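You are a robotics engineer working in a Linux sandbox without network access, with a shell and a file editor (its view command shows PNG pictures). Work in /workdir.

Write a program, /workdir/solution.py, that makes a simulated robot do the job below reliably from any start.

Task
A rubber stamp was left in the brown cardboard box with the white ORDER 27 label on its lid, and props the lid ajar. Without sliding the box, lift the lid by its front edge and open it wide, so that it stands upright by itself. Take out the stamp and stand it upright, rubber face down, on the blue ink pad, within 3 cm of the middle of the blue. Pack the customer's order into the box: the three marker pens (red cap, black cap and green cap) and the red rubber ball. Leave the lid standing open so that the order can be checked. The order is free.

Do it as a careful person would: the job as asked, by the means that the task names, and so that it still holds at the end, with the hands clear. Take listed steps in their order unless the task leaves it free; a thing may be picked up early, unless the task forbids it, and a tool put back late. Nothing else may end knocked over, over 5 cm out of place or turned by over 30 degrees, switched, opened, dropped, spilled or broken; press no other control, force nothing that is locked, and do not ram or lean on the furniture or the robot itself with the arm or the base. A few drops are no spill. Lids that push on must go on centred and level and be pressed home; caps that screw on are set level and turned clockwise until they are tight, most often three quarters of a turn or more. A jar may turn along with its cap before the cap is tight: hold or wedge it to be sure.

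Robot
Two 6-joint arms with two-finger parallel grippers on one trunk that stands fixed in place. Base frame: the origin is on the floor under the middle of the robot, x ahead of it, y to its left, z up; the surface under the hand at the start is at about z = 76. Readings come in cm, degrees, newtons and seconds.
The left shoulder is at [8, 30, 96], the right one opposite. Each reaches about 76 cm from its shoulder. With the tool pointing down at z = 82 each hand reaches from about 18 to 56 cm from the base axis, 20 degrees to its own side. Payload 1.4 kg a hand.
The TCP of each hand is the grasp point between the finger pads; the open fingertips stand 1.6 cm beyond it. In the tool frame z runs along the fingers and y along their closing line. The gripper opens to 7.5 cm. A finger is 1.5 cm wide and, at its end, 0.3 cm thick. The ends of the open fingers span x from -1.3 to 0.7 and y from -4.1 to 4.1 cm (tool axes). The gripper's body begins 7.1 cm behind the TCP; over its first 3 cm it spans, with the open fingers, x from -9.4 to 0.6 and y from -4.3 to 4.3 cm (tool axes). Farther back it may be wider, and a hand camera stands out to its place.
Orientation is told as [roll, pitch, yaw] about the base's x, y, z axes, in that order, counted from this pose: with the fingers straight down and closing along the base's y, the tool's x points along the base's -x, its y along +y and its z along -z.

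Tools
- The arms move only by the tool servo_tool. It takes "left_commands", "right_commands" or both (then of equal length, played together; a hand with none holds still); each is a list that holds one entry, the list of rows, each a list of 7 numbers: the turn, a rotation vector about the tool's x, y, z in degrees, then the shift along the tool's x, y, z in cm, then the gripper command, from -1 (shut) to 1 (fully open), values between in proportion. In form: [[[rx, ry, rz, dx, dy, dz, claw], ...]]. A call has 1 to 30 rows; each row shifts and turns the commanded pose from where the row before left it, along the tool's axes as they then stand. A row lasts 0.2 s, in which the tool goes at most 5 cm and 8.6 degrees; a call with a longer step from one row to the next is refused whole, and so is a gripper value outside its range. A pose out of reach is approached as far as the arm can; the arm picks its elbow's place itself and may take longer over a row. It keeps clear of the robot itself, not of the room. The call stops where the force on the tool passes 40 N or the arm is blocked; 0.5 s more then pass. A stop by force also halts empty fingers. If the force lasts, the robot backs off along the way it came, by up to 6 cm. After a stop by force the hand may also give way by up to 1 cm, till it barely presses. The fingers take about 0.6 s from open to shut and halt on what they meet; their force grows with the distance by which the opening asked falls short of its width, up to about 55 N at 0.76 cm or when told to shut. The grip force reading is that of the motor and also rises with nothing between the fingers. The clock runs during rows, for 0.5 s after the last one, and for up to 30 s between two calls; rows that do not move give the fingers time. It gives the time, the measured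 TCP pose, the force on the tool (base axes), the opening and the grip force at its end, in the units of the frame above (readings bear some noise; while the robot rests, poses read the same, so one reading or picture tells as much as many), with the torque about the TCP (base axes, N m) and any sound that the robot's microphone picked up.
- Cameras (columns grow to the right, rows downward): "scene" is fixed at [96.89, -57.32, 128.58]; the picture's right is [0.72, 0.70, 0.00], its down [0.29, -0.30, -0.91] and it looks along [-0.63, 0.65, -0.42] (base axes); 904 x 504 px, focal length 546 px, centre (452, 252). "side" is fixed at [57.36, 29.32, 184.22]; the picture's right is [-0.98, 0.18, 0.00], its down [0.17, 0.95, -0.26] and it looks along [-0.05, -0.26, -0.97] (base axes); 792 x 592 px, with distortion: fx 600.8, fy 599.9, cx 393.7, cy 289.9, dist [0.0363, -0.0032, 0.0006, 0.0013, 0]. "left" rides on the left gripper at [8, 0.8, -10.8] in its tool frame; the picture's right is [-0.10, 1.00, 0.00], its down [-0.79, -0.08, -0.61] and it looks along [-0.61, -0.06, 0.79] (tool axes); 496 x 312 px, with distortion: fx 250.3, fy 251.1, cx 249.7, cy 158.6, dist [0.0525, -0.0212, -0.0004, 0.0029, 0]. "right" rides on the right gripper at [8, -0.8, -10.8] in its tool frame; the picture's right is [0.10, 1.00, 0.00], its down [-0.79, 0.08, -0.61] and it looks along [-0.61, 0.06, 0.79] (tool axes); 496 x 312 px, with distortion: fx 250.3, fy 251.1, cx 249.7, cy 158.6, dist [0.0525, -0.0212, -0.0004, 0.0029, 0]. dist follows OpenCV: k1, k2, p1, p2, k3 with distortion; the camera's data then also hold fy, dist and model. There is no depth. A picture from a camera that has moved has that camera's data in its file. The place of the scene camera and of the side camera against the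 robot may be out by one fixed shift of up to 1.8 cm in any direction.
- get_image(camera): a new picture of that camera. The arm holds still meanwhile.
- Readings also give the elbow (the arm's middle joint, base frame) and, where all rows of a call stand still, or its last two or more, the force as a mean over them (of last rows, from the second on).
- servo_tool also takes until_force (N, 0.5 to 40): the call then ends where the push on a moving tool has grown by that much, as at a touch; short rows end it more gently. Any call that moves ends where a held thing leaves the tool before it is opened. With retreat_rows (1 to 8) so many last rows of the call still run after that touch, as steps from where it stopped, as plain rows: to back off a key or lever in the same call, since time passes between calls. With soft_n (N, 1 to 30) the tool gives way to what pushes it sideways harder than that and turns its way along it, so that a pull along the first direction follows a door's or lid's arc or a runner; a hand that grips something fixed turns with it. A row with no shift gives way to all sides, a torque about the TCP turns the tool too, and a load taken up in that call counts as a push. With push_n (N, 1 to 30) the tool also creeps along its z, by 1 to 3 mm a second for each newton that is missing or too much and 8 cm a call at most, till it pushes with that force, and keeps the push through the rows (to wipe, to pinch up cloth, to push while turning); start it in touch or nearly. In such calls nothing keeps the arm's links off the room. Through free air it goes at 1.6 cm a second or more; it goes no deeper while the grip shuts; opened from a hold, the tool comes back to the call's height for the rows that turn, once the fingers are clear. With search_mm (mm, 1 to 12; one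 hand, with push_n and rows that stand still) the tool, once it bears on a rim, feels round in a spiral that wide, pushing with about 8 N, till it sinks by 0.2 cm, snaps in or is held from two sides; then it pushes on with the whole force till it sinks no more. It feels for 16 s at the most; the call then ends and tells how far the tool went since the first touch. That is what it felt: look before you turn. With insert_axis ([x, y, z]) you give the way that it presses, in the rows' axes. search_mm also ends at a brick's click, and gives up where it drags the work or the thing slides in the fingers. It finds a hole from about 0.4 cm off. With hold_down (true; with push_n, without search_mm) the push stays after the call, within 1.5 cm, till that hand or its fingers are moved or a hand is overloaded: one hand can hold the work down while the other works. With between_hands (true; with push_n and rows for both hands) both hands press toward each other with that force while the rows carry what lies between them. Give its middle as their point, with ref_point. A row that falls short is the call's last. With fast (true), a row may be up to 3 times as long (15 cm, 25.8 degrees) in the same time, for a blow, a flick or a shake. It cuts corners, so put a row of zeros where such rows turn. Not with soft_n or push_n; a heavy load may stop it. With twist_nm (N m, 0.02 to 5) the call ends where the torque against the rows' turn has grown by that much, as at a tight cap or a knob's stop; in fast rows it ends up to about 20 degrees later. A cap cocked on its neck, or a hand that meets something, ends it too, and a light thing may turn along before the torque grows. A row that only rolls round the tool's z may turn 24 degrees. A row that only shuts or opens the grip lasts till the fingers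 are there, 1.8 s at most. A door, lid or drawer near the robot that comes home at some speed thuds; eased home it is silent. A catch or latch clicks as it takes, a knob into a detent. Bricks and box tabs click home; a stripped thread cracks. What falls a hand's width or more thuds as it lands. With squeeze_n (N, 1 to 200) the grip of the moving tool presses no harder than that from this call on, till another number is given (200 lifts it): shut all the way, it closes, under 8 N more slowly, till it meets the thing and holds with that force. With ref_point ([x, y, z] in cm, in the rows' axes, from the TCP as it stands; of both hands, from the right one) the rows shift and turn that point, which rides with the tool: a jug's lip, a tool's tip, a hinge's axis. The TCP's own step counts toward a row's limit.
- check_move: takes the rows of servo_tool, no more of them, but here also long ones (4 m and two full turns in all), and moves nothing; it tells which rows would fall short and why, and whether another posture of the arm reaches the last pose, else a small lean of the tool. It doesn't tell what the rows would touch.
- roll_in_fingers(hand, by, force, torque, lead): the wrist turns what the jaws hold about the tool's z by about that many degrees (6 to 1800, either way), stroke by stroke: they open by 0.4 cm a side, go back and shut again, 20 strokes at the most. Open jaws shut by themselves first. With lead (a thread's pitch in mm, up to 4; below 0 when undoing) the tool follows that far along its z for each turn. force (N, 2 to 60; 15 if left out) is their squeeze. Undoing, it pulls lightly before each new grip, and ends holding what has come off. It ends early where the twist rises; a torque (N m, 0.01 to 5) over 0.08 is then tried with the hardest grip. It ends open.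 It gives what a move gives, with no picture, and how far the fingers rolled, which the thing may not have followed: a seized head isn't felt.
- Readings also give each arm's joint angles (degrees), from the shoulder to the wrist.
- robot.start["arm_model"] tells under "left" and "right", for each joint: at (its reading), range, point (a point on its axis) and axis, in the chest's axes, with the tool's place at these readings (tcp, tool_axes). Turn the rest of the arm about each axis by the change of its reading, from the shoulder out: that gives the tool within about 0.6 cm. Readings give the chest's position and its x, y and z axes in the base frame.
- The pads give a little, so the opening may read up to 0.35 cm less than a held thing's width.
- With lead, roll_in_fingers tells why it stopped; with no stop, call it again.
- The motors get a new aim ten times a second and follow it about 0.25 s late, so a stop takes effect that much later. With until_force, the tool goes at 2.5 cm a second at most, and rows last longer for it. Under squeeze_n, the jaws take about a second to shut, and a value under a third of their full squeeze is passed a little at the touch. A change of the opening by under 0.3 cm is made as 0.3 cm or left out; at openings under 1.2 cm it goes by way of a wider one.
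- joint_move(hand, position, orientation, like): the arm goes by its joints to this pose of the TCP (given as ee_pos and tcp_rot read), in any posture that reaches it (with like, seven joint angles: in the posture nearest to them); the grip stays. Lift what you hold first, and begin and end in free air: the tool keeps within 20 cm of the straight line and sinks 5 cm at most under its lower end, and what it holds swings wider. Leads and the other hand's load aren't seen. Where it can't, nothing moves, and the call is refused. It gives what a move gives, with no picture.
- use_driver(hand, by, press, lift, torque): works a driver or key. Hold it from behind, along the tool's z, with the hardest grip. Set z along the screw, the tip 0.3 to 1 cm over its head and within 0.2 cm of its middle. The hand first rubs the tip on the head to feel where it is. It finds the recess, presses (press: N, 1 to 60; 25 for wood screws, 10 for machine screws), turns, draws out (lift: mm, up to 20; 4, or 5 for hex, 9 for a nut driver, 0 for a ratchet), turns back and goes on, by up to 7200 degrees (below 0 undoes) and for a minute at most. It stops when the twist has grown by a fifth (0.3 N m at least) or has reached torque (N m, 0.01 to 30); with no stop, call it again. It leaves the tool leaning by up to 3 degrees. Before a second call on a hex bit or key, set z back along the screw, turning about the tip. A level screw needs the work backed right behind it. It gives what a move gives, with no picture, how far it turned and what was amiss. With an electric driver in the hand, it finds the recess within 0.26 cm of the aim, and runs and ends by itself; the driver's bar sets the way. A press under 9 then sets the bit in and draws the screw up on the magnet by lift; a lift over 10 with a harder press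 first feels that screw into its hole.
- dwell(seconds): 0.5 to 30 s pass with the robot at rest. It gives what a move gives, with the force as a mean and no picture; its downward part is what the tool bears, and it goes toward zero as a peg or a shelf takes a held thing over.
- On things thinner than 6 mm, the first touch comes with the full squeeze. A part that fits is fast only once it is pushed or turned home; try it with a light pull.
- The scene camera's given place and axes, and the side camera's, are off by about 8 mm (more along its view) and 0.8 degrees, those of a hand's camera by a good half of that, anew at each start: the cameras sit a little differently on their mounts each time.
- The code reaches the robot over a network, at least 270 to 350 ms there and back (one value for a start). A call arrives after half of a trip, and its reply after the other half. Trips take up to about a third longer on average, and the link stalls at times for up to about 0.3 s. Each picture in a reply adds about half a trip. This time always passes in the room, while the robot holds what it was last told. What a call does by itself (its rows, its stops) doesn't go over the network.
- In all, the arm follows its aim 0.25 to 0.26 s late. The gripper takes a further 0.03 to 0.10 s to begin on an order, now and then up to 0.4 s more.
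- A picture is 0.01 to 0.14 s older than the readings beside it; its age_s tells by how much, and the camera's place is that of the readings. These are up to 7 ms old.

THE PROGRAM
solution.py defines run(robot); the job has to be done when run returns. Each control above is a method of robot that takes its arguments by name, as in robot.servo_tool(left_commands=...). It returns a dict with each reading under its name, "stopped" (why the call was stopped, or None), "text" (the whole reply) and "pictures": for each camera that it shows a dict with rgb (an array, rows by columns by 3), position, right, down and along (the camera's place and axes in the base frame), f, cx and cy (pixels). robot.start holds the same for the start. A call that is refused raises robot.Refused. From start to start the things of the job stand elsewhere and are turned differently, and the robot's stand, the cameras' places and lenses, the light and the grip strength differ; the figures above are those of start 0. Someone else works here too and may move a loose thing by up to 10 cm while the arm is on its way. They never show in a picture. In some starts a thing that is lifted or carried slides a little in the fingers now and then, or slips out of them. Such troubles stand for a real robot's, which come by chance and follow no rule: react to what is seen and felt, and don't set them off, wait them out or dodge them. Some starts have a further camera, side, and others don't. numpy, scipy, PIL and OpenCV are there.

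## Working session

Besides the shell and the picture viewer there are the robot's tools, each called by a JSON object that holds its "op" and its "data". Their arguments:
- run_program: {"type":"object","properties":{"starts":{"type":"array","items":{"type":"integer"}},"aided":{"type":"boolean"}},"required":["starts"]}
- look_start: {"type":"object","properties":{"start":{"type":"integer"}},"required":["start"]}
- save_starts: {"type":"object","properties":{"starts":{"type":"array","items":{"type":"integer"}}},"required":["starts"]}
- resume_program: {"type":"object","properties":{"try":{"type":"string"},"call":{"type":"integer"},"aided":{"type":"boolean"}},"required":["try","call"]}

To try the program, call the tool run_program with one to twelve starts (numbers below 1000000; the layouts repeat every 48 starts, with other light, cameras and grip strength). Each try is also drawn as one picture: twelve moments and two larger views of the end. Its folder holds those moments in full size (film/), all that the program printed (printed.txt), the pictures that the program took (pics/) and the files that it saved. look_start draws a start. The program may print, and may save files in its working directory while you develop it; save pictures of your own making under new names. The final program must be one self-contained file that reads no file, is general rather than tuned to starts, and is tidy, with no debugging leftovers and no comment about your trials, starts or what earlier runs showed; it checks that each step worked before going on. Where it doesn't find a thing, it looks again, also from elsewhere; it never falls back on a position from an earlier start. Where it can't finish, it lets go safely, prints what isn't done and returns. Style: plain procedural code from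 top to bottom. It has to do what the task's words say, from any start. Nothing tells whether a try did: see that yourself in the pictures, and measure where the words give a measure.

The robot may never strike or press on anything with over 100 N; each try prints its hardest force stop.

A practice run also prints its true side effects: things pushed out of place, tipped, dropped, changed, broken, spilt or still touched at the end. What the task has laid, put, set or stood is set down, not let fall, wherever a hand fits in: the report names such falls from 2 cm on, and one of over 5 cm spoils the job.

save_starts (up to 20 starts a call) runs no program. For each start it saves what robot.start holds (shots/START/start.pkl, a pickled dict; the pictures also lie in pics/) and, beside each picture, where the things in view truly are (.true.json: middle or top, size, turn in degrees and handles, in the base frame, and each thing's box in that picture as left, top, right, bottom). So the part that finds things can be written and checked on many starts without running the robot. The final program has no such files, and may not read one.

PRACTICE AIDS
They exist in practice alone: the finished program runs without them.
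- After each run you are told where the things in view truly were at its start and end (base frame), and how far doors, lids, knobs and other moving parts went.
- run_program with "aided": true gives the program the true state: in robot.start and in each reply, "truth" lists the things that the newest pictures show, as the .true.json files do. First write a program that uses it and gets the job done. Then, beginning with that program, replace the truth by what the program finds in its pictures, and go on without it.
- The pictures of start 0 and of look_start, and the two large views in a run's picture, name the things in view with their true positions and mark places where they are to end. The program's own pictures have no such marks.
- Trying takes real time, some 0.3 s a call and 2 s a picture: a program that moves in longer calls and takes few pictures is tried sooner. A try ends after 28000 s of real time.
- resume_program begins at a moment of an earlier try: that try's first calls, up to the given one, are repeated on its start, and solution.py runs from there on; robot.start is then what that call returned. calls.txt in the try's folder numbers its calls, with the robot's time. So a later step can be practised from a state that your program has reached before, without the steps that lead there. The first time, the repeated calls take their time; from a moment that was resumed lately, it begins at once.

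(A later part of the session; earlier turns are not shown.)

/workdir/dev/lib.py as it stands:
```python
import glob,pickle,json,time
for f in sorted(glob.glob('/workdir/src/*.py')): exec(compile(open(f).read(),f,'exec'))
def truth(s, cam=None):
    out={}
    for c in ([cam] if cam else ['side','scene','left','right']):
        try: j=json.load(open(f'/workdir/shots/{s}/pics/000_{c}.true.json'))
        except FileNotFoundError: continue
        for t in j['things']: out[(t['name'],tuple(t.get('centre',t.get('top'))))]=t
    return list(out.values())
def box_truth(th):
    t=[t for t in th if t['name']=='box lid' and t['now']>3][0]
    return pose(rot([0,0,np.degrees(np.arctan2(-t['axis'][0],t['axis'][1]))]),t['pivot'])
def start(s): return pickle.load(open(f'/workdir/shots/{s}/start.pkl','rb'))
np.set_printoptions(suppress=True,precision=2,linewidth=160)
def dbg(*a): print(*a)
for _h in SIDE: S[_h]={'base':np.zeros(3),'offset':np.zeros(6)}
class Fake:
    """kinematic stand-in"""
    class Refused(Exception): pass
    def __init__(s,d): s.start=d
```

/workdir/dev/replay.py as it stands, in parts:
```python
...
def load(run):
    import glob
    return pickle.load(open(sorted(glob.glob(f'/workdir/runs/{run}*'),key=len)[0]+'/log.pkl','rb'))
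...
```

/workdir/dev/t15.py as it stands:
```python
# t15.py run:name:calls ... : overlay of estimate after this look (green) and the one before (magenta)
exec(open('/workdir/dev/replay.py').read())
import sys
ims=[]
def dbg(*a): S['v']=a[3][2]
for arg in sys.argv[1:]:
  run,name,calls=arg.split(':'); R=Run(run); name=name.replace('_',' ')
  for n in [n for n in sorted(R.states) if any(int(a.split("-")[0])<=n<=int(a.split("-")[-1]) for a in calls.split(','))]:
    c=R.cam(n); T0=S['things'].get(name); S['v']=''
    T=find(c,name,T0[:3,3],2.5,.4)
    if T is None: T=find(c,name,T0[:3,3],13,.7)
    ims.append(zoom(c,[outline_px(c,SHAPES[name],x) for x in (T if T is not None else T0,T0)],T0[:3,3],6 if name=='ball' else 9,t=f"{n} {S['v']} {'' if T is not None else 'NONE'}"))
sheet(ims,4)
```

```bash
cd /workdir; cat dev/t16.py; python - <<'E'
import pickle
for run,calls in (('018_start87',[119,180,196,256,266]),('018_start51',[162,163,164,165,166]),('018_start93',[303])):
    st,log=pickle.load(open(f'runs/{run}/log.pkl','rb'))
    for c in calls:
        n,k,o=log[c-1]
        h='left' if 'left_commands' in k else 'right'
        t=[l for l in o['text'].split('\n') if not l.split(':')[0].startswith(('left_','right_','chest','time'))]
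        print(run,c,n,h,len(k.get(h+'_commands',[[]])[0]),o[h+'_ee_pos'],o[h+'_joint angles'],o[h+'_wrist_force'],' | '.join(t)[:420])
E
```

```text
# t16.py run hand from to : commanded joints against readings
exec(open('/workdir/dev/replay.py').read())
import sys
run,hand,a,b=sys.argv[1],sys.argv[2],int(sys.argv[3]),int(sys.argv[4])
st,L=load(run)
S[hand]={'base':np.zeros(3),'offset':np.zeros(6)}
T=read_tool(st,hand); last=None; lastc=None
for i,(n,k,o) in enumerate(L):
    rows=k.get(hand+'_commands')
    if rows:
        for r in rows[0]: T=T@twist(np.array(r[:6]))
    if hand+'_ee_pos' in o:
        q=joints(hand,read_tool(o,hand)); c=joints(hand,T)
        if a<=i+1<=b: print(i+1,n[:5],len(rows[0]) if rows else 0,'dcmd',(c-lastc).round(1),'dq',(q-last).round(1),'cmd-q',(c-q).round(1), o['stopped'] or '')
        last,lastc=q,c
018_start87 119 servo_tool right 9 [40.29, 27.19, 81.46] [59.9, 67.0, 0.0, 51.4, 10.3, 91.0, -8.3] [0.6, -0.4, -2.3] right hand out of reach, approached as far as the arm can: row 6 (row 6: the arm would meet the other arm; short by 0.7 cm and 0.0 degrees) | right joints allow a turn about the tool's z of: [120.0, 0.0]
018_start87 180 servo_tool right 7 [41.86, 20.16, 83.84] [61.2, 60.7, 0.0, 55.1, 27.5, 127.0, 53.0] [3.9, 6.3, -1.3] right hand out of reach, approached as far as the arm can: row 5 (row 5: the arm would meet the other arm; short by 1.0 cm and 0.0 degrees) | right joints allow a turn about the tool's z of: [60.0, 0.0]
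018_start87 196 servo_tool right 22 [38.68, 18.05, 87.06] [63.2, 54.2, 0.0, 57.9, 35.1, 125.5, 37.0] [-0.8, -3.6, 0.6] right hand out of reach, approached as far as the arm can: row 19 (row 19: the arm would meet the other arm; short by 0.6 cm and 6.0 degrees) | right joints allow a turn about the tool's z of: [80.0, 0.0]
018_start87 256 servo_tool right 22 [38.63, 18.29, 87.41] [63.2, 54.6, 0.0, 56.0, 37.0, 125.3, 39.7] [-0.8, -3.2, -0.3] right hand out of reach, approached as far as the arm can: row 19 (row 19: the arm would meet the other arm; short by 0.7 cm and 6.0 degrees) | right joints allow a turn about the tool's z of: [70.0, 0.0]
018_start87 266 servo_tool right 25 [38.84, 19.29, 86.24] [63.2, 54.5, 0.0, 59.9, 31.2, 126.3, 49.9] [0.4, -1.8, 1.7] right hand out of reach, approached as far as the arm can: row 24 (row 24: the arm would meet the other arm; short by 0.4 cm and 3.0 degrees) | right joints allow a turn about the tool's z of: [60.0, 0.0]
018_start51 162 servo_tool left 23 [59.3, 21.19, 87.8] [4.4, 57.8, 0.0, 43.1, 73.2, 60.7, -115.4] [-8.4, 0.8, -3.5] left joints allow a turn about the tool's z of: [0.0, -20.0]
018_start51 163 dwell right 0 [30.58, -31.53, 97.22] [-5.1, -6.0, 0.0, 111.2, 64.0, 87.2, -1.8] [-0.5, 0.0, 0.5] 
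018_start51 164 dwell right 0 [30.58, -31.53, 97.22] [-5.1, -6.0, 0.0, 111.2, 64.0, 87.2, -1.8] [-0.2, -0.7, 0.1] 
018_start51 165 servo_tool right 3 [30.27, -31.5, 97.14] [-5.3, -6.2, 0.0, 111.5, 64.5, 87.1, -1.6] [3.2, 0.1, 1.0] right joints allow a turn about the tool's z of: [130.0, -120.0]
018_start51 166 servo_tool left 24 [29.42, 32.87, 100.7] [-5.3, -8.9, 0.0, 105.8, 71.4, 90.5, -7.2] [3.9, -0.5, 3.0] left joints allow a turn about the tool's z of: [120.0, -130.0]
018_start93 303 servo_tool right 22 [38.58, 14.85, 87.95] [62.9, 53.4, 0.0, 56.2, 43.7, 128.9, 33.2] [-1.0, -4.4, -0.3] right hand out of reach, approached as far as the arm can: row 18 (row 18: the arm would meet the other arm; short by 0.9 cm and 6.0 degrees) | right joints allow a turn about the tool's z of: [80.0, 0.0]
```

```bash
cd /workdir; python dev/t16.py 018_start51 left 150 168; grep -v "find pad\|find stamp\|calib" runs/018_start51/out.txt | cut -c1-150 | awk '/plan black/{f=1} f' | head -90
```

```text
150 dwell 0 dcmd [0. 0. 0. 0. 0. 0.] dq [ 0. -0. -0.  0.  0.  0.] cmd-q [-0.  -4.6 -3.6  8.   0.1 -0. ] 
151 dwell 0 dcmd [0. 0. 0. 0. 0. 0.] dq [ 0.  0. -0.  0.  0.  0.] cmd-q [-0.  -4.6 -3.6  8.   0.1 -0.1] 
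152 servo 2 dcmd [0. 0. 0. 0. 0. 0.] dq [-0.   0.  -0.   0.2  0.  -0. ] cmd-q [-0.  -4.6 -3.5  7.8  0.1 -0. ] 
153 servo 14 dcmd [-5.7 -4.1 -8.5 15.8 -0.7 -6.9] dq [-5.6 -5.3 -4.9 14.  -0.5 -6.6] cmd-q [-0.1 -3.4 -7.1  9.7 -0.2 -0.3] 
154 servo 0 dcmd [0. 0. 0. 0. 0. 0.] dq [-0.  -0.1  0.1 -0.1 -0.   0.1] cmd-q [-0.1 -3.3 -7.2  9.8 -0.2 -0.4] 
155 servo 17 dcmd [ 36.8 -45.2  25.3  13.1  36.9 102.6] dq [ 36.4 -49.   29.1  12.3  36.3 102. ] cmd-q [  0.3   0.5 -10.9  10.6   0.4   0.2] 
158 servo 2 dcmd [0. 0. 0. 0. 0. 0.] dq [ 0.  -0.1  0.1  0.   0.2  0. ] cmd-q [  0.3   0.6 -11.1  10.6   0.2   0.2] 
159 servo 16 dcmd [-32.7  44.8 -48.2   4.8 -20.6  35.6] dq [-32.   42.9 -45.3   3.5 -19.8  35.7] cmd-q [ -0.4   2.6 -14.   11.9  -0.6   0.1] 
161 servo 16 dcmd [ 32.7 -44.8  48.2  -5.6  20.6 -36.1] dq [ 31.7 -42.8  45.   -3.5  19.5 -35.8] cmd-q [  0.6   0.6 -10.8   9.8   0.5  -0.2] 
162 servo 23 dcmd [-10.   75.  -80.3  24.8  29.5 109.4] dq [ -9.4  70.7 -72.   13.5  29.4 108.8] cmd-q [ -0.1   4.9 -19.1  21.1   0.5   0.4] 
163 dwell 0 dcmd [0. 0. 0. 0. 0. 0.] dq [ 0.   0.3 -0.4  0.3  0.   0. ] cmd-q [ -0.1   4.7 -18.7  20.7   0.5   0.3] 
164 dwell 0 dcmd [0. 0. 0. 0. 0. 0.] dq [0. 0. 0. 0. 0. 0.] cmd-q [ -0.1   4.7 -18.7  20.7   0.5   0.3] 
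165 servo 0 dcmd [0. 0. 0. 0. 0. 0.] dq [-0.  -0.1  0.1 -0.1 -0.1 -0. ] cmd-q [ -0.1   4.7 -18.8  20.8   0.6   0.4] 
166 servo 24 dcmd [  10.   -70.    69.5  -12.4  -30.8 -108.8] dq [   9.7  -66.7   62.6   -1.9  -29.8 -108.2] cmd-q [  0.2   1.4 -11.9  10.3  -0.5  -0.2] 
167 servo 0 dcmd [0. 0. 0. 0. 0. 0.] dq [ 0. -0.  0. -0.  0.  0.] cmd-q [  0.2   1.4 -12.   10.3  -0.5  -0.2] 
168 servo 0 dcmd [0. 0. 0. 0. 0. 0.] dq [ 0. -0.  0.  0.  0.  0.] cmd-q [  0.2   1.5 -12.   10.3  -0.5  -0.3] 
[141 367s] plan black pen left tray 9.33 4.4 tilt 34.67
[143 384s] find black pen left (([51.4 18.6 76.9]) -117 ([1.72 0.86 0.96 0.89]))
[145 388s] find black pen left (([51.2 18.3 76.9]) -116 ([1.71 1.   0.97 1.  ]))
[147 392s] at [ 0.06 -0.05 -0.01]
[148 395s] closed 1.36 29.0
[149 395s] STOPPED stopped in row 3 (left hand): the held thing left the tool; the commanded pose is now the measured one
[149 396s] TROUBLE see_to a move was stopped: stopped in row 3 (left hand): the held thing left the tool; the commanded pose is now the measured one
[156 410s] find black pen side (([63.6 7.7 76.9]) -13 ([1.13 1.   0.57 0.61]))
[156 410s] find black pen side (([55.  17.3 76.9]) -114 ([1.69 1.   0.99 1.  ]))
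[160 422s] find ball left (([53.8 1.3 78.4]) -158 ([1.84 0.71 1.   1.  ]))
[160 422s] find black pen left (([54.7 17.4 76.9]) -115 ([1.71 1.   0.97 1.  ]))
[161 428s] plan black pen left tray 11.43 4.4 tilt 31.56
[162 442s] TROUBLE see_to a move was stopped: fell short
[166 451s] TROUBLE park_both a move was stopped: fell short
[172 467s] find green pen right (([ 45.6 -25.  76.9]) 0 ([1.74 1.   1.   1.  ]))
[172 467s] find red pen right (([ 57.3 -10.  77.1]) 2 ([1.62 1.   0.88 1.  ]))
[173 472s] plan green pen right tray 5.75 4.4 tilt 30.1
[175 475s] find green pen right (([ 45.4 -25.2 76.9]) -1 ([1.73 1.   0.99 1.  ]))
[178 480s] find green pen right (([ 45.5 -25.4 76.9]) -1 ([1.66 1.   0.92 1.  ]))
[180 484s] at [-0.1   0.02 -0.09]
[181 487s] closed 1.57 27.1
[183 490s] grip green pen 1.57 [-0.2 -0.2  0. ] [1.13 0.43 0.55 1.  ] [1.08 0.43 0.74 0.8 ]
[183 490s] place green pen tray 3.28 [ -1.61 -13.22  -0.91   0.98] tilt 30.08
[185 495s] grip green pen 1.57 [ 0.2  0.  -3. ] [1.22 0.5  0.92 0.77] [1.18 0.46 0.91 0.7 ]
[186 495s] tray side 0 [-0.33  0.01  0.08] [1.24 0.59 0.99 0.72]
[190 504s] down [0.27 0.08 0.17]
[196 516s] find ball right (([54.2 1.2 78.4]) -153 ([1.81 0.79 1.   1.  ]))
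[196 516s] find red pen right (([ 57.4 -10.1 77.1]) 2 ([1.7  1.   0.96 1.  ]))
[196 516s] find green pen right (([58.3 -6.1 77.1]) -2 ([1.73 1.   0.99 1.  ]))
[199 526s] find ball left (([53.7 1.3 78.4]) -161 ([1.94 0.42 1.   1.  ]))
[199 526s] find ball left (([53.7 1.3 78.4]) -158 ([1.94 0.42 1.   1.  ]))
[199 526s] find black pen left (([54.6 17.4 76.9]) -115 ([1.72 1.   0.98 1.  ]))
[200 532s] plan black pen left tray 13.05 4.4 tilt 24.47
[202 542s] find black pen left (([54.6 17.2 76.9]) -112 ([1.7  0.75 0.99 0.67]))
[205 548s] find black pen left (([54.6 17.  76.9]) -114 ([1.71 0.93 0.94 1.  ]))
[209 554s] at [-0.1  -0.02  0.09]
[210 557s] closed 0.0 41.7
[210 557s] TROUBLE see_to the fingers have missed the black pen
[219 577s] find black pen left (([54.7 17.4 76.9]) -119 ([1.74 1.   1.   1.  ]))
[220 581s] plan black pen left tray 12.53 4.4 tilt 27.01
[222 593s] find black pen left (([54.9 17.1 76.9]) -116 ([1.69 0.68 0.99 0.56]))
[225 598s] find black pen left (([55.  17.4 76.9]) -113 ([1.7  0.86 0.98 0.78]))
[230 606s] at [-0.07 -0.04  0.12]
[231 606s] STOPPED stopped in row 2 (left hand): the held thing left the tool; the commanded pose is now the measured one
[231 609s] closed 0.0 31.0
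[231 609s] TROUBLE see_to the fingers have missed the black pen
[240 629s] find ball left (([53.8 1.3 78.4]) -156 ([1.87 0.62 1.   1.  ]))
[240 629s] find black pen left (([54.3 17.7 76.9]) -113 ([1.65 1.   0.91 1.  ]))
[240 629s] find green pen left (([57.8 -5.8 77.1]) 1 ([1.84 0.71 1.   1.  ]))
[241 635s] plan black pen left tray 14.89 4.4 tilt 23.4
[243 647s] find black pen left (([54.4 17.5 76.9]) -115 ([1.79 0.86 1.   1.  ]))
[247 653s] find black pen left (([54.4 17.6 76.9]) -114 ([1.74 1.   1.   1.  ]))
[249 658s] at [0.06 0.04 0.1 ]
[250 658s] STOPPED stopped in row 1 (left hand): the held thing left the tool; the commanded pose is now the measured one
[250 661s] closed 0.0 41.3
[250 661s] TROUBLE see_to the fingers have missed the black pen
[257 676s] tray side 0 [0.48 0.24 0.7 ] [1.65 1.   0.95 1.  ]
[265 697s] find ball right (([54.2 1.7 78.4]) -8 ([1.78 0.88 1.   1.  ]))
[265 697s] find red pen right (([57.4 -9.7 77.1]) 3 ([1.74 1.   1.   1.  ]))
[265 697s] find black pen right (([55.2 18.  76.9]) -115 ([1.66 1.   0.92 1.  ]))
[265 697s] find green pen right (([58.3 -5.8 77.1]) -1 ([1.74 1.   1.   1.  ]))
[269 702s] lid 97.5
[270 702s] tray side 0 [0.53 0.23 0.69] [1.64 1.   0.94 1.  ]
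[278 727s] find ball right (([53.9 1.3 78.4]) -6 ([1.86 0.67 1.   1.  ]))
[278 727s] find red pen right (([57.  -9.8 77.1]) 2 ([1.74 1.   1.   1.  ]))
[278 727s] find black pen right (([55.6 17.5 76.9]) -116 ([1.71 0.   0.   0.45]))
[278 727s] find black pen right (([55.6 17.7 76.9]) -115 ([1.71 0.   0.   0.45]))
[281 738s] find ball left (([53.8 1.3 78.4]) -4 ([1.96 0.38 1.   1.  ]))
[281 738s] find ball left (([53.8 1.4 78.4]) -4 ([1.96 0.38 1.   1.  ]))
[281 738s] find black pen left (([55.1 17.2 76.9]) -116 ([1.71 1.   0.97 1.  ]))
[281 738s] find green pen right (([58.1 -5.9 77.1]) -1 ([1.74 1.   1.   1.  ]))
[285 745s] lid 97.5
[286 745s] tray side 0 [0.46 0.27 0.7 ] [1.65 1.   0.95 1.  ]
[289 755s] find black pen left (([54.8 18.1 76.9]) -118 ([1.79 0.82 1.   0.97]))
[291 761s] find black pen left (([54.5 17.8 76.9]) -115 ([1.74 1.   1.   1.  ]))
[294 772s] find ball right (([54.1 1.7 78.4]) -6 ([1.74 1.   1.   1.  ]))
[294 772s] find red pen right (([57.4 -9.7 77.1]) 2 ([1.74 1.   1.   1.  ]))
[294 772s] find black pen right (([55.3 17.9 76.9]) -115 ([1.67 1.   0.93 1.  ]))
[294 772s] find green pen right (([58.4 -5.8 77.1]) -1 ([1.74 1.   1.   1.  ]))
[298 778s] lid 97.5
[302 788s] undone ['pack the black pen']
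cpu 151
```

View /workdir/runs/018_start51/film.png

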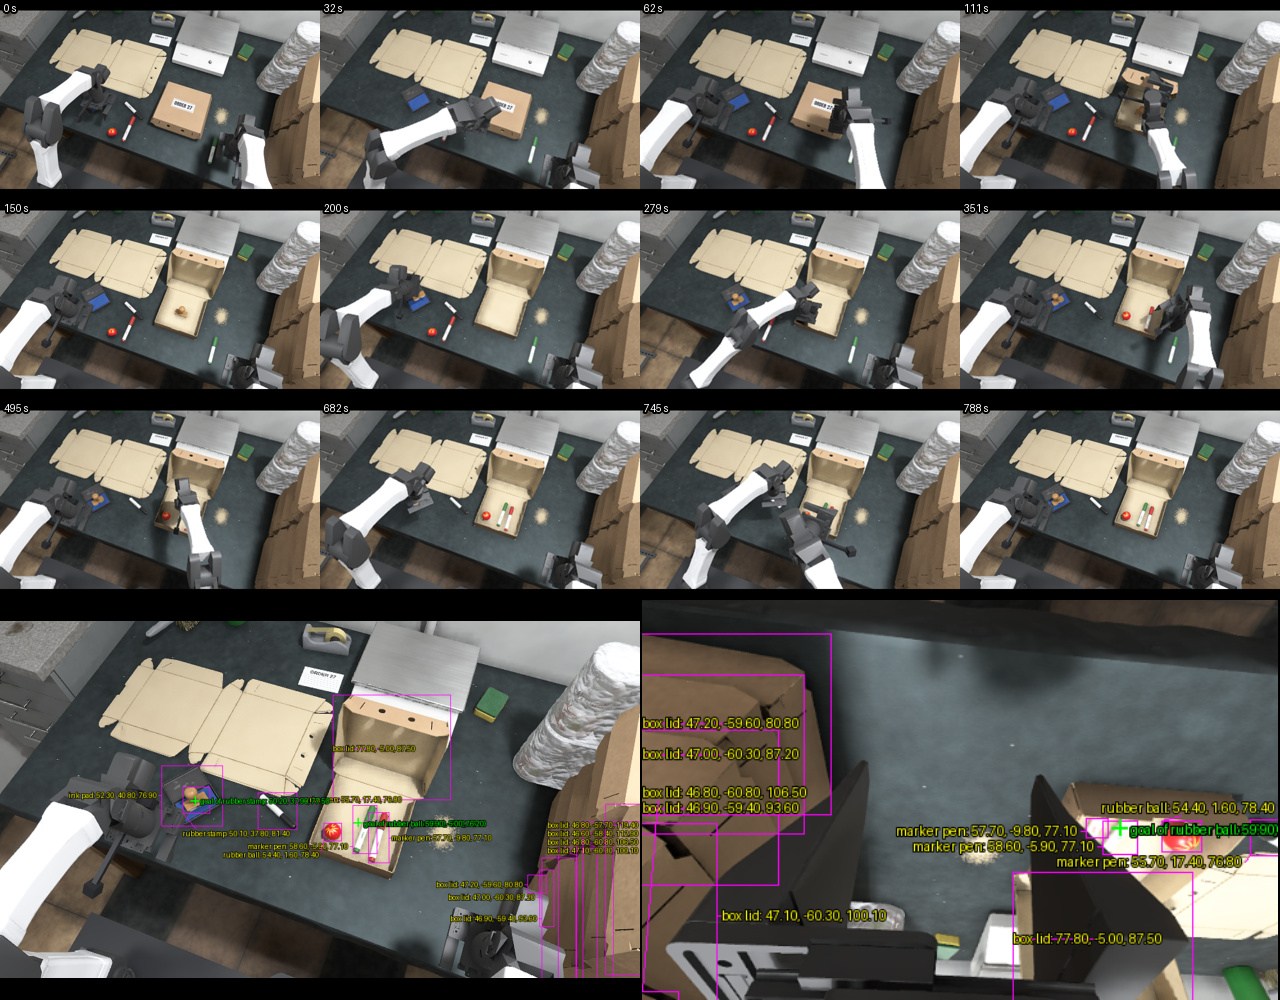

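```bash
cd /workdir; cat dev/replay.py | head -70; grep -h "closed" runs/01[5-8]_*/out.txt | awk '{print $4}' | sort -n | tr '\n' ' '; python dev/t15.py 018_start51:black_pen:143,145,199,202,205,222,225,247
```

```text
"""Replay a logged run through the current code: servo calls are skipped, pictures come in order."""
exec(open('/workdir/dev/lib.py').read())
def load(run):
    import glob
    return pickle.load(open(sorted(glob.glob(f'/workdir/runs/{run}*'),key=len)[0]+'/log.pkl','rb'))
def cams_of(st,L):
    """(call number, name, picture, reply before)"""
    rep=st; out=[]
    for i,(n,k,o) in enumerate(L):
        if n=='get_image': out.append((i+1,k['camera'],o['pictures'][k['camera']],rep,o.get('truth')))
        elif 'left_ee_pos' in o: rep=o
    return out
def draw(cam,P,T=None,col=(0,255,0),im=None,s=1):
    if im is None: im=cv2.resize(cam['rgb'][:,:,::-1].clip(0,255).astype(np.uint8),None,fx=s,fy=s,interpolation=cv2.INTER_CUBIC)
    for u in project(cam,P,T): cv2.circle(im,(int(round((u[0]+.5)*s-.5)),int(round((u[1]+.5)*s-.5))),1,col,-1)
    return im
def sheet(ims,cols,name='m',w=None):
    if w: ims=[cv2.resize(i,(w,int(w*i.shape[0]/i.shape[1])),interpolation=cv2.INTER_AREA) for i in ims]
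    h=max(i.shape[0] for i in ims); w=max(i.shape[1] for i in ims); o=[]
    for i in ims:
        c=np.zeros((h,w,3),np.uint8); c[:i.shape[0],:i.shape[1]]=i; o.append(c)
    while len(o)%cols: o.append(o[0]*0)
    cv2.imwrite(f'/workdir/dev/{name}.png',np.vstack([np.hstack(o[i:i+cols]) for i in range(0,len(o),cols)]))
def label(im,t): cv2.putText(im,str(t),(3,14),0,.5,(0,255,255),1); return im
class Run:
    def __init__(s,run):
        import glob
        s.dir=sorted(glob.glob(f'/workdir/runs/{run}*'),key=len)[0]; s.st,s.L=pickle.load(open(s.dir+'/log.pkl','rb')); s.states=pickle.load(open(s.dir+'/states.pkl','rb'))
        s.pics={c[0]:c for c in cams_of(s.st,s.L)}; s.start=int(s.dir.split('start')[-1]); s.lens={h:camera(s.st['pictures'][h]) for h in SIDE}
    def cam(s,n):
        S.clear(); S.update(pickle.loads(s.states[n])); _,name,pic,rep,s.truth=s.pics[n]; S['reply']=rep
        for h in SIDE: S[h]['lens']=s.lens[h]
        S.setdefault('brush',.5); S.setdefault('misses',0)
        if 'casts' not in S:
            if not hasattr(s,'casts'):
                s.casts=S['casts']={}
                if S['box'] is None: S['box']=pickle.loads(s.states[sorted(s.states)[16]])['box']
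                keep=dict(S); S.update(pickle.loads(s.states[sorted(s.states)[16]])); [S[h].update(lens=s.lens[h]) for h in SIDE]
                for m in sorted(s.states)[:16]:
                    c=seen_through(*s.pics[m][1:3]); note_cast(c,c['T'],S['box'])
                S.update(keep)
            S['casts']=s.casts
        return seen_through(name,pic)
def rerun(run):
    """Rebuild states.pkl of an older run by feeding it its logged replies."""
    import glob,os
    d=sorted(glob.glob(f'/workdir/runs/{run}*'),key=len)[0]; st,L=load(run); g={}
    exec(open(d+'/solution.py').read().split('# ---- development only')[0]+open('/workdir/dev/hooks.py').read(),g)
    class R:
        start=st; Refused=Exception; i=0
        def __getattr__(s,n):
            def f(**k): s.i+=1; return L[s.i-1][2]
            return f
    os.chdir(d); g['run'](R())
def outline_px(cam,shape,T):
    rows,origin=shape['outline'],cam['T'][:3,3]
    centre, axis, radius, turn, bulge, one, two, weights = np.split(rows, [3, 6, 7, 8, 9, 12, 15], axis=1)
    sight=unit(centre-apply(inv(T),origin[None])); side=unit(np.cross(axis,sight)); out=np.cos(turn)*side+np.sin(turn)*np.cross(sight,side)
    counts=(sight*one).sum(-1)*(sight*two).sum(-1)<=0
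    return apply(T,centre+radius*out+bulge*np.cross(axis,side))[counts]
def zoom(cam,P,centre,cm=7,size=320,t=''):
    c=project(cam,centre[None])[0]; d=np.linalg.norm(centre-cam['T'][:3,3]); h=cm*cam['K'][0,0]/d; s=size/2/h
    M=np.array([[s,0,size/2-s*c[0]],[0,s,size/2-s*c[1]]]); im=cv2.warpAffine(cam['rgb'][:,:,::-1].clip(0,255).astype(np.uint8),M,(size,size),flags=cv2.INTER_CUBIC)
    for Q,col in zip(P,((0,255,0),(255,0,255),(255,255,0))):
        for u in project(cam,Q): cv2.circle(im,tuple(int(round(v)) for v in M@[u[0],u[1],1]),1,col,-1)
    return label(im,t)
0.0 0.0 0.0 0.0 0.0 1.36 1.47 1.51 1.54 1.54 1.54 1.54 1.54 1.55 1.55 1.56 1.56 1.56 1.56 1.56 1.56 1.56 1.56 1.56 1.56 1.56 1.56 1.56 1.56 1.57 1.57 1.57 1.57 1.57 1.57 1.57 1.57 1.57 1.57 1.57 1.57 1.57 1.57 1.57 1.57 1.57 1.57 1.57 1.57 1.57 1.57 1.57 1.57 1.57 1.57 1.57 1.57 1.57 1.57 1.58 1.58 1.58 1.58 1.58 1.58 1.58 1.58 1.58 1.58 1.58 1.58 1.59 1.59 1.59 1.6 1.6 1.6 1.63 1.66 1.66 1.67 1.67 1.68 1.68 1.77 1.86 1.87 1.87 1.87 1.88 1.89 2.95 2.96 2.96 2.97 2.97 2.97 2.98 2.98 2.98 2.98 2.98 2.98 2.98 2.99 2.99 2.99 2.99 2.99 2.99 2.99 2.99 2.99 2.99 2.99 2.99 2.99 2.99 3.0 3.0 3.01 3.01 3.01 3.02 4.03 4.08 4.09 4.09 4.09 4.09 4.09 4.09 4.1 4.11 4.11 4.12 4.12 4.12 4.12 4.12 4.12 4.12 4.12 4.12 4.13 4.13 4.13 4.14 4.14 4.14 4.14 4.15 4.15 4.15 
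```

View /workdir/dev/m.png

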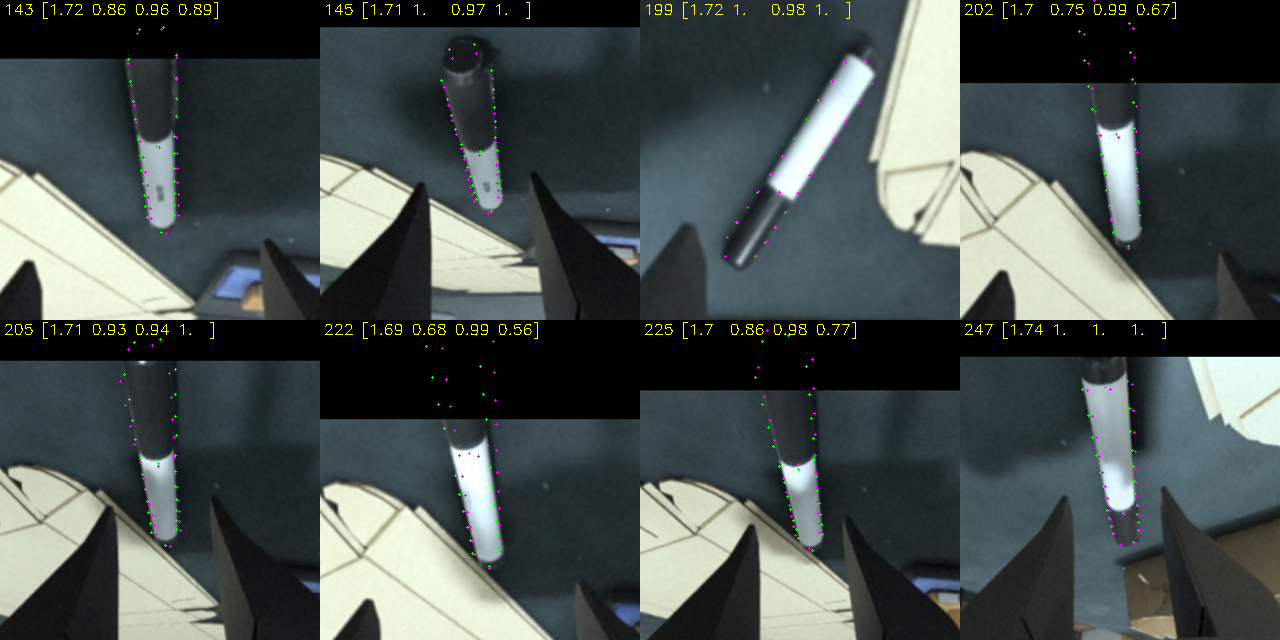

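```bash
cd /workdir; cat src/e_calib.py; head -32 runs/018_start51/out.txt | cut -c1-220
```

```text
# ---------------------------------------------------------------- calibrating cameras and arms on the box

MOUNT_SPREAD = np.array([0.35] * 3 + [0.35] * 3)
OFFSET_USUAL = np.array([0.0, 0.5, 0.0, 0.5, 0.0, 0.0])
OFFSET_SPREAD = np.array([0.8, 0.7, 0.7, 3.5, 2.0, 2.5])
BASE_SPREAD = {'right': [0.2, 0.1, 0.1], 'left': [1.5, 0.6, 0.3]}
FIXED_SPREAD = np.array([0.45] * 3 + [1.0] * 3)
VIEW_NOISE = np.array([0.2] * 3 + [0.12] * 3)
CARD_TINT = (0.15, 0.0, -0.2)


def finger_wire():
    """Outline of the open fingers as their camera sees it, in the tool frame."""
    segments = []
    for k in (-1, 1):
        def at(x, y, z):
            return [x, k * (OPEN / 2 + y), z]
        segments += [(at(0.62, 0.22, 1.3), at(0.52, 0.71, -0.9), UP), (at(0.52, 0.86, -1.5), at(0.65, 2.22, -5.1), UP),
                     (at(-0.7, 0, 1.2), at(-4.19, 0.2, -2.6), UP)] + [(at(0.3, 0, 1.69), at(0.3, 0.3, 1.69), UP)] * 3
    return wire(segments, 0.42)[:2]


def fit_mount(hand):
    """How the camera sits on its gripper, from the fingers in the mean of the pictures taken so far."""
    arm = S[hand]
    cam = dict(arm['lens'], T=arm['seat'])
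    image = 60 * np.log(np.mean(arm['pictures'], 0) + 20)
    grey = cv2.GaussianBlur(image.mean(-1), (0, 0), 1.2)
    gx, gy = (cv2.Sobel(grey, cv2.CV_32F, i, 1 - i) / 8 for i in (1, 0))
    P, D = finger_wire()
    d = unit(project(cam, P + 0.1 * D) - project(cam, P))
    shifts = np.stack(np.meshgrid(*[np.arange(-1, 1.01, 0.1)] * 2, np.arange(-1.35, 1.36, 0.15)), -1).reshape(-1, 3)
    uv = project(cam, P, cam['T'] @ pose(np.eye(3), shifts))
    score = np.minimum(np.abs(sample(gx, uv) * d[:, 1] - sample(gy, uv) * d[:, 0]), 4).sum(1)
    x = np.r_[0, 0, 0, shifts[score.argmax()]]
    for reach in (3, 2, 1.5):
        ok, hit, normal = match_edges(cam, image, cam['T'] @ twist(x), P, D, reach, 2)
        x, _, H = solve(lambda x: ((project(cam, P, cam['T'] @ twist(x)) - hit) * normal).sum(1) * ok / 0.8,
                        x, MOUNT_SPREAD, 1.2, 2)
    arm['mount'] = x
    arm['fingers'] = x, np.linalg.cholesky(H + np.diag(MOUNT_SPREAD ** -2)).T


def eye(hand):
    """The hand camera's pose in the tool frame."""
    return S[hand]['seat'] @ twist(S[hand]['mount'])


def gripper_mask(hand, opening):
    cam = dict(S[hand]['lens'], T=eye(hand))
    mask = np.zeros(cam['hidden'].shape, np.uint8)
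    outline = np.array([(-7, 0, -6), (-0.4, 0, 1.7), (0.7, 0.1, 1.7), (0.55, 0.8, -1.2), (0.7, 2.35, -5.4),
                        (0.7, 2.35, -6.6), (-6, 2.35, -9)])
    w = opening / 2 + 2.35
    shapes = [(outline + [0, opening / 2, 0]) * [1, k, 1] for k in (-1, 1)]
    shapes.append([(0.7, -max(w, 4), -6.3), (0.7, max(w, 4), -6.3), (0.7, 5, -8.5), (0.7, -5, -8.5)])
    for shape in shapes:
        cv2.fillPoly(mask, [np.round(project(cam, shape)).astype(np.int32)], 1)
    return cv2.dilate(mask, cv2.getStructuringElement(cv2.MORPH_ELLIPSE, (9, 9))) > 0


def seen_through(name, picture):
    """A picture with the best known pose of its camera."""
    cam = camera(picture)
    cam['name'], cam['given'] = name, cam['T']
    if name in SIDE:
        cam['hand'], cam['q'] = name, joints(name, shifted(cam['T'], S[name]['base']) @ inv(S[name]['seat']))
        cam['hidden'] = gripper_mask(name, width(name))
    cam['T'] = true_camera(cam)
    return cam


def true_camera(cam):
    if cam['hand']:
        return tool_at(cam['hand'], cam['q'] + S[cam['hand']]['offset']) @ eye(cam['hand'])
    return cam['given'] @ twist(S['fixed'][cam['name']])


def look(name):
    return seen_through(name, call('get_image', camera=name)['pictures'][name])


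def note_cast(cam, T, B):
    """Measure a camera's colour cast on the label and on the card round it."""
    grid = np.array(list(itertools.product(np.linspace(-1, 1, 12), np.linspace(-1, 1, 20), [0])))
    casts = []
    for P, tint, darkest in ((grid * [2.1, 5, 0], (0, 0, 0), 60), (10 * grid[np.abs(grid[:, 0]) > 0.4], CARD_TINT, 0)):
        uv = project(cam, apply(B @ hinge(LID_AJAR), LABEL_MIDDLE + P), T)
        L = np.log(sample(cam['rgb'], uv)[in_view(cam, uv)] + 12)
        if len(L) > 20:
            L = np.median(L[L[:, 1] >= np.percentile(L[:, 1], darkest)], 0)
            casts.append(L - L[1] - tint)
    if len(casts) == 2:
        S['casts'].setdefault(cam['name'], []).append(np.mean(casts, 0))


def note_view(cam, fit, B):
    """Keep a fitted picture of the box as a measurement of its camera against the box."""
    note_cast(cam, fit['T'], B)
    spread = np.linalg.inv(fit['info'] / 3 + 1e-3 * np.eye(6)) + np.diag(VIEW_NOISE ** 2) * bool(cam['hand'])
    S['views'].append((cam, inv(fit['T']) @ B, np.linalg.cholesky(np.linalg.inv(spread)).T))


def adjust():
    """Solve all views together for the box's place and the errors of arms and cameras; returns each view's misfit."""
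    names, B = list(S['fixed']), S['box']

    def residual(x):
        S['box'] = level(B[0, 3] + x[0], B[1, 3] + x[1], yaw_of(B) + x[2], TABLE + 0.1 + x[3])
        out = []
        for hand, part in zip(SIDE, x[4:34].reshape(2, 15).copy()):
            arm = S[hand]
            arm['offset'], arm['base'], arm['mount'] = part[:6] + OFFSET_USUAL, part[6:9], part[9:]
            out.append(arm['fingers'][1] @ (arm['mount'] - arm['fingers'][0]))
        S['fixed'] = dict(zip(names, x[34:].reshape(-1, 6).copy()))
        out += [W @ untwist(G @ inv(S['box']) @ true_camera(cam)) for cam, G, W in S['views']]
        return np.concatenate(out)
    x = np.concatenate([np.zeros(4)] + [np.r_[S[h]['offset'] - OFFSET_USUAL, S[h]['base'], S[h]['mount']] for h in SIDE]
                       + [S['fixed'][name] for name in names])
    spread = np.concatenate([[30, 30, 30, 0.05]] + [np.r_[OFFSET_SPREAD, BASE_SPREAD[h], [9] * 6] for h in SIDE]
                            + [FIXED_SPREAD] * len(names))
    _, r, _ = solve(residual, x, spread, 2.5, 3)
    return np.linalg.norm(r[12:].reshape(-1, 6), axis=1)


def viewpoints(hand, target, points, distances, tilts=(0, 70), count=6000):
    """Reachable, clear tool poses whose camera looks at the target, with the share of the points each one shows."""
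    towards = target - arm_root(hand)
    heading = np.degrees(np.arctan2(towards[1], towards[0])) + PICK.uniform(-55, 55, count)
    R = tool_axes(heading, PICK.uniform(*tilts, count), PICK.uniform(-110, 110, count))
    sight = unit(np.c_[PICK.uniform(-0.12, 0.12, count), PICK.uniform(-0.36, -0.1, count), np.ones(count)])
    T = pose(R, target - (R @ apply(eye(hand), sight * PICK.uniform(*distances, (count, 1)))[..., None])[..., 0])
    T = T[(slack(hand, T) > 6) & (T[:, 2, 3] < TABLE + 36)]
    if len(T):
        T = T[clearance(hand, T, OPEN, scene_blocks() + robot_blocks(hand)) > 5]
    if not len(T):
        return T, np.zeros(0)
    cam = dict(S[hand]['lens'], hidden=gripper_mask(hand, OPEN))
    return T, in_view(cam, project(cam, points, T @ eye(hand))).mean(1)


def calibrate(hand, wanted=6):
    """Look at the box from several postures, as different as can be, and adjust after each."""
    model, taken, good = box_wire(), [], 0
    for _ in range(wanted + 5):
        B = S['box']
        middle = apply(B, [-14, 0, 7])
        far = max(0.0, np.linalg.norm((middle - arm_root(hand))[:2]) - 62)
        T, shown = viewpoints(hand, middle, apply(B, model[0]), (26 + far / 2, 38 + far))
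        if not len(T) or good >= wanted:
            break
        q = joints(hand, T)
        steep = unit((T @ eye(hand))[:, :3, 3] - middle) @ (B @ hinge(LID_AJAR))[:3, 2]
        scale = [1, 1, 1, 1, 1, 0.6]
        novelty = np.min([np.linalg.norm((q - t) * scale, axis=1) for t in taken], 0) if taken else -np.abs(q[:, 5]) / 5
        best = np.argmax(np.minimum(novelty, 55) + 150 * np.minimum(shown, 0.92) + 150 * np.minimum(steep, 0.45)
                         - np.abs(q - read_joints(hand)).max(1) / 12)
        taken.append(q[best])
        travel(hand, T[best])
        cam = look(hand)
        S[hand]['pictures'].append(cam['rgb'])
        fit = fit_box(cam, B, model, *((10, 4) if good == 0 else (4, 2)))
        if not box_fits(fit):
            fit, B = spot_box(cam)
        if fit:
            note_view(cam, fit, B)
            fit_mount(hand)
            misfit = adjust()
            dbg('view', hand, fit['count'], round(fit['share'], 2), misfit.round(1))
            if good >= 2 and misfit.max() > 6:
                del S['views'][misfit.argmax()]
                adjust()
            good = sum(view[0]['hand'] == hand for view in S['views'])
    dbg(hand, S[hand]['offset'], S[hand]['base'], S[hand]['mount'], S['box'][:3, 3], yaw_of(S['box']))
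    if good < 3:
        raise Trouble('the %s hand camera does not make out the box' % hand)


def find_box():
    """Find the box in the fixed cameras, failing that by looking round with the hand cameras."""
    def pictures():
        yield from map(look, list(S['fixed']))
        if not S['views']:
            park_both()
            yield from map(look, list(S['fixed']))
        for swing, hand in itertools.product((25, 0, -25), SIDE):
            if not S['views']:
                travel(hand, tool_at(hand, [-SIDE[hand] * swing, 0, 90, 60, 0, 0]))
                yield look(hand)
                park(hand)
    for cam in pictures():
        fit, B = spot_box(cam)
        if fit:
            S['box'] = B
            note_view(cam, fit, B)
            adjust()
    if not S['views']:
        raise Trouble('the box with the label is not to be seen')


[6 11s] view left 133 0.98 [0.7 0.3 0.4]
[8 15s] view left 135 0.99 [0.8 0.3 1.  1.1]
[10 19s] view left 144 0.99 [0.8 0.3 1.3 1.  1.7]
[12 22s] view left 154 0.99 [0.8 0.3 1.6 1.3 1.5 1.2]
[14 26s] view left 109 0.93 [0.8 0.3 1.7 1.7 1.5 0.7 2. ]
[16 32s] view left 139 0.97 [0.8 0.3 1.8 1.5 1.4 0.9 2.3 1.6]
[16 32s] left [ 0.47  0.99  0.37  6.6   1.18 -1.01] [ 1.9   0.16 -0.39] [-0.75  0.28  0.24  0.12  0.68  0.49] [70.79 -4.81 76.11] 0.03
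[19 42s] view right 154 0.98 [0.6 0.3 1.8 1.5 1.4 0.9 2.4 1.6 0.6]
[21 46s] view right 129 1.0 [0.7 0.3 1.8 1.4 1.4 0.9 2.4 1.6 1.2 1.4]
[23 50s] view right 127 0.98 [0.7 0.3 1.8 1.4 1.4 0.9 2.4 1.6 0.9 1.8 0.8]
[25 55s] view right 129 0.98 [0.7 0.3 1.8 1.4 1.4 0.9 2.4 1.6 0.8 2.3 0.5 1.8]
[27 58s] view right 142 0.97 [0.7 0.3 1.8 1.4 1.4 0.9 2.4 1.6 0.9 2.2 0.6 2.  1. ]
[29 62s] view right 126 0.98 [0.7 0.3 1.8 1.4 1.4 0.9 2.4 1.6 1.  2.1 0.6 2.  0.9 1.2]
[29 62s] right [ 0.65 -0.07  0.51  0.07  2.08 -2.74] [-0.03  0.02 -0.02] [ 0.27  0.04  0.1   0.31  0.24 -0.22] [71.23 -5.24 76.12] 0.04
[31 68s] still side 0.03
[32 68s] still scene 0.06
[34 74s] find pad side (([50.1 37.6 77.4]) 144 ([1.7 1.  1.  1. ]))
[34 74s] find ball side (([64.3 5.7 78.2]) 2 ([1.16 0.25 0.89 0.96]))
[34 74s] find ball side (([37.  23.5 78.2]) -1 ([1.7 1.  1.  1. ]))
[34 74s] find red pen side (([41.9 16.9 76.9]) 0 ([1.7 1.  1.  1. ]))
[34 74s] find black pen side (([68.2 9.  76.9]) -169 ([1.01 0.89 0.52 0.57]))
[34 74s] find black pen side (([51.9 18.9 76.9]) -115 ([1.68 1.   0.98 1.  ]))
[34 74s] find green pen side (([ 45.8 -25.2 76.9]) 0 ([1.7 1.  1.  1. ]))
[35 74s] hook right (0 0 76 -90) (0 0 94 -90) 98.0
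[38 94s] close ((136) (0.85) ([-0.03 0.47 0.05 0.14 -0.31 0.37]))
[40 98s] close ((133) (0.85) ([ 0.16 0.54 0.1  0.08 -0.26 0.2 ]))
[43 105s] risen 18.5
[53 133s] lid 98.0
[56 143s] find pad left (([49.1 37.5 77.4]) 143 ([1.74 1.   1.   1.  ]))
[56 143s] find red pen left (([41.4 17.  76.9]) 0 ([1.78 0.89 1.   1.  ]))
[56 143s] find black pen left (([50.8 18.8 76.9]) -116 ([1.78 0.79 1.   0.89]))
[58 147s] find stamp side (([58.6 -5.3 82.4]) 89 ([1.62 1.   0.97 0.88]))
```

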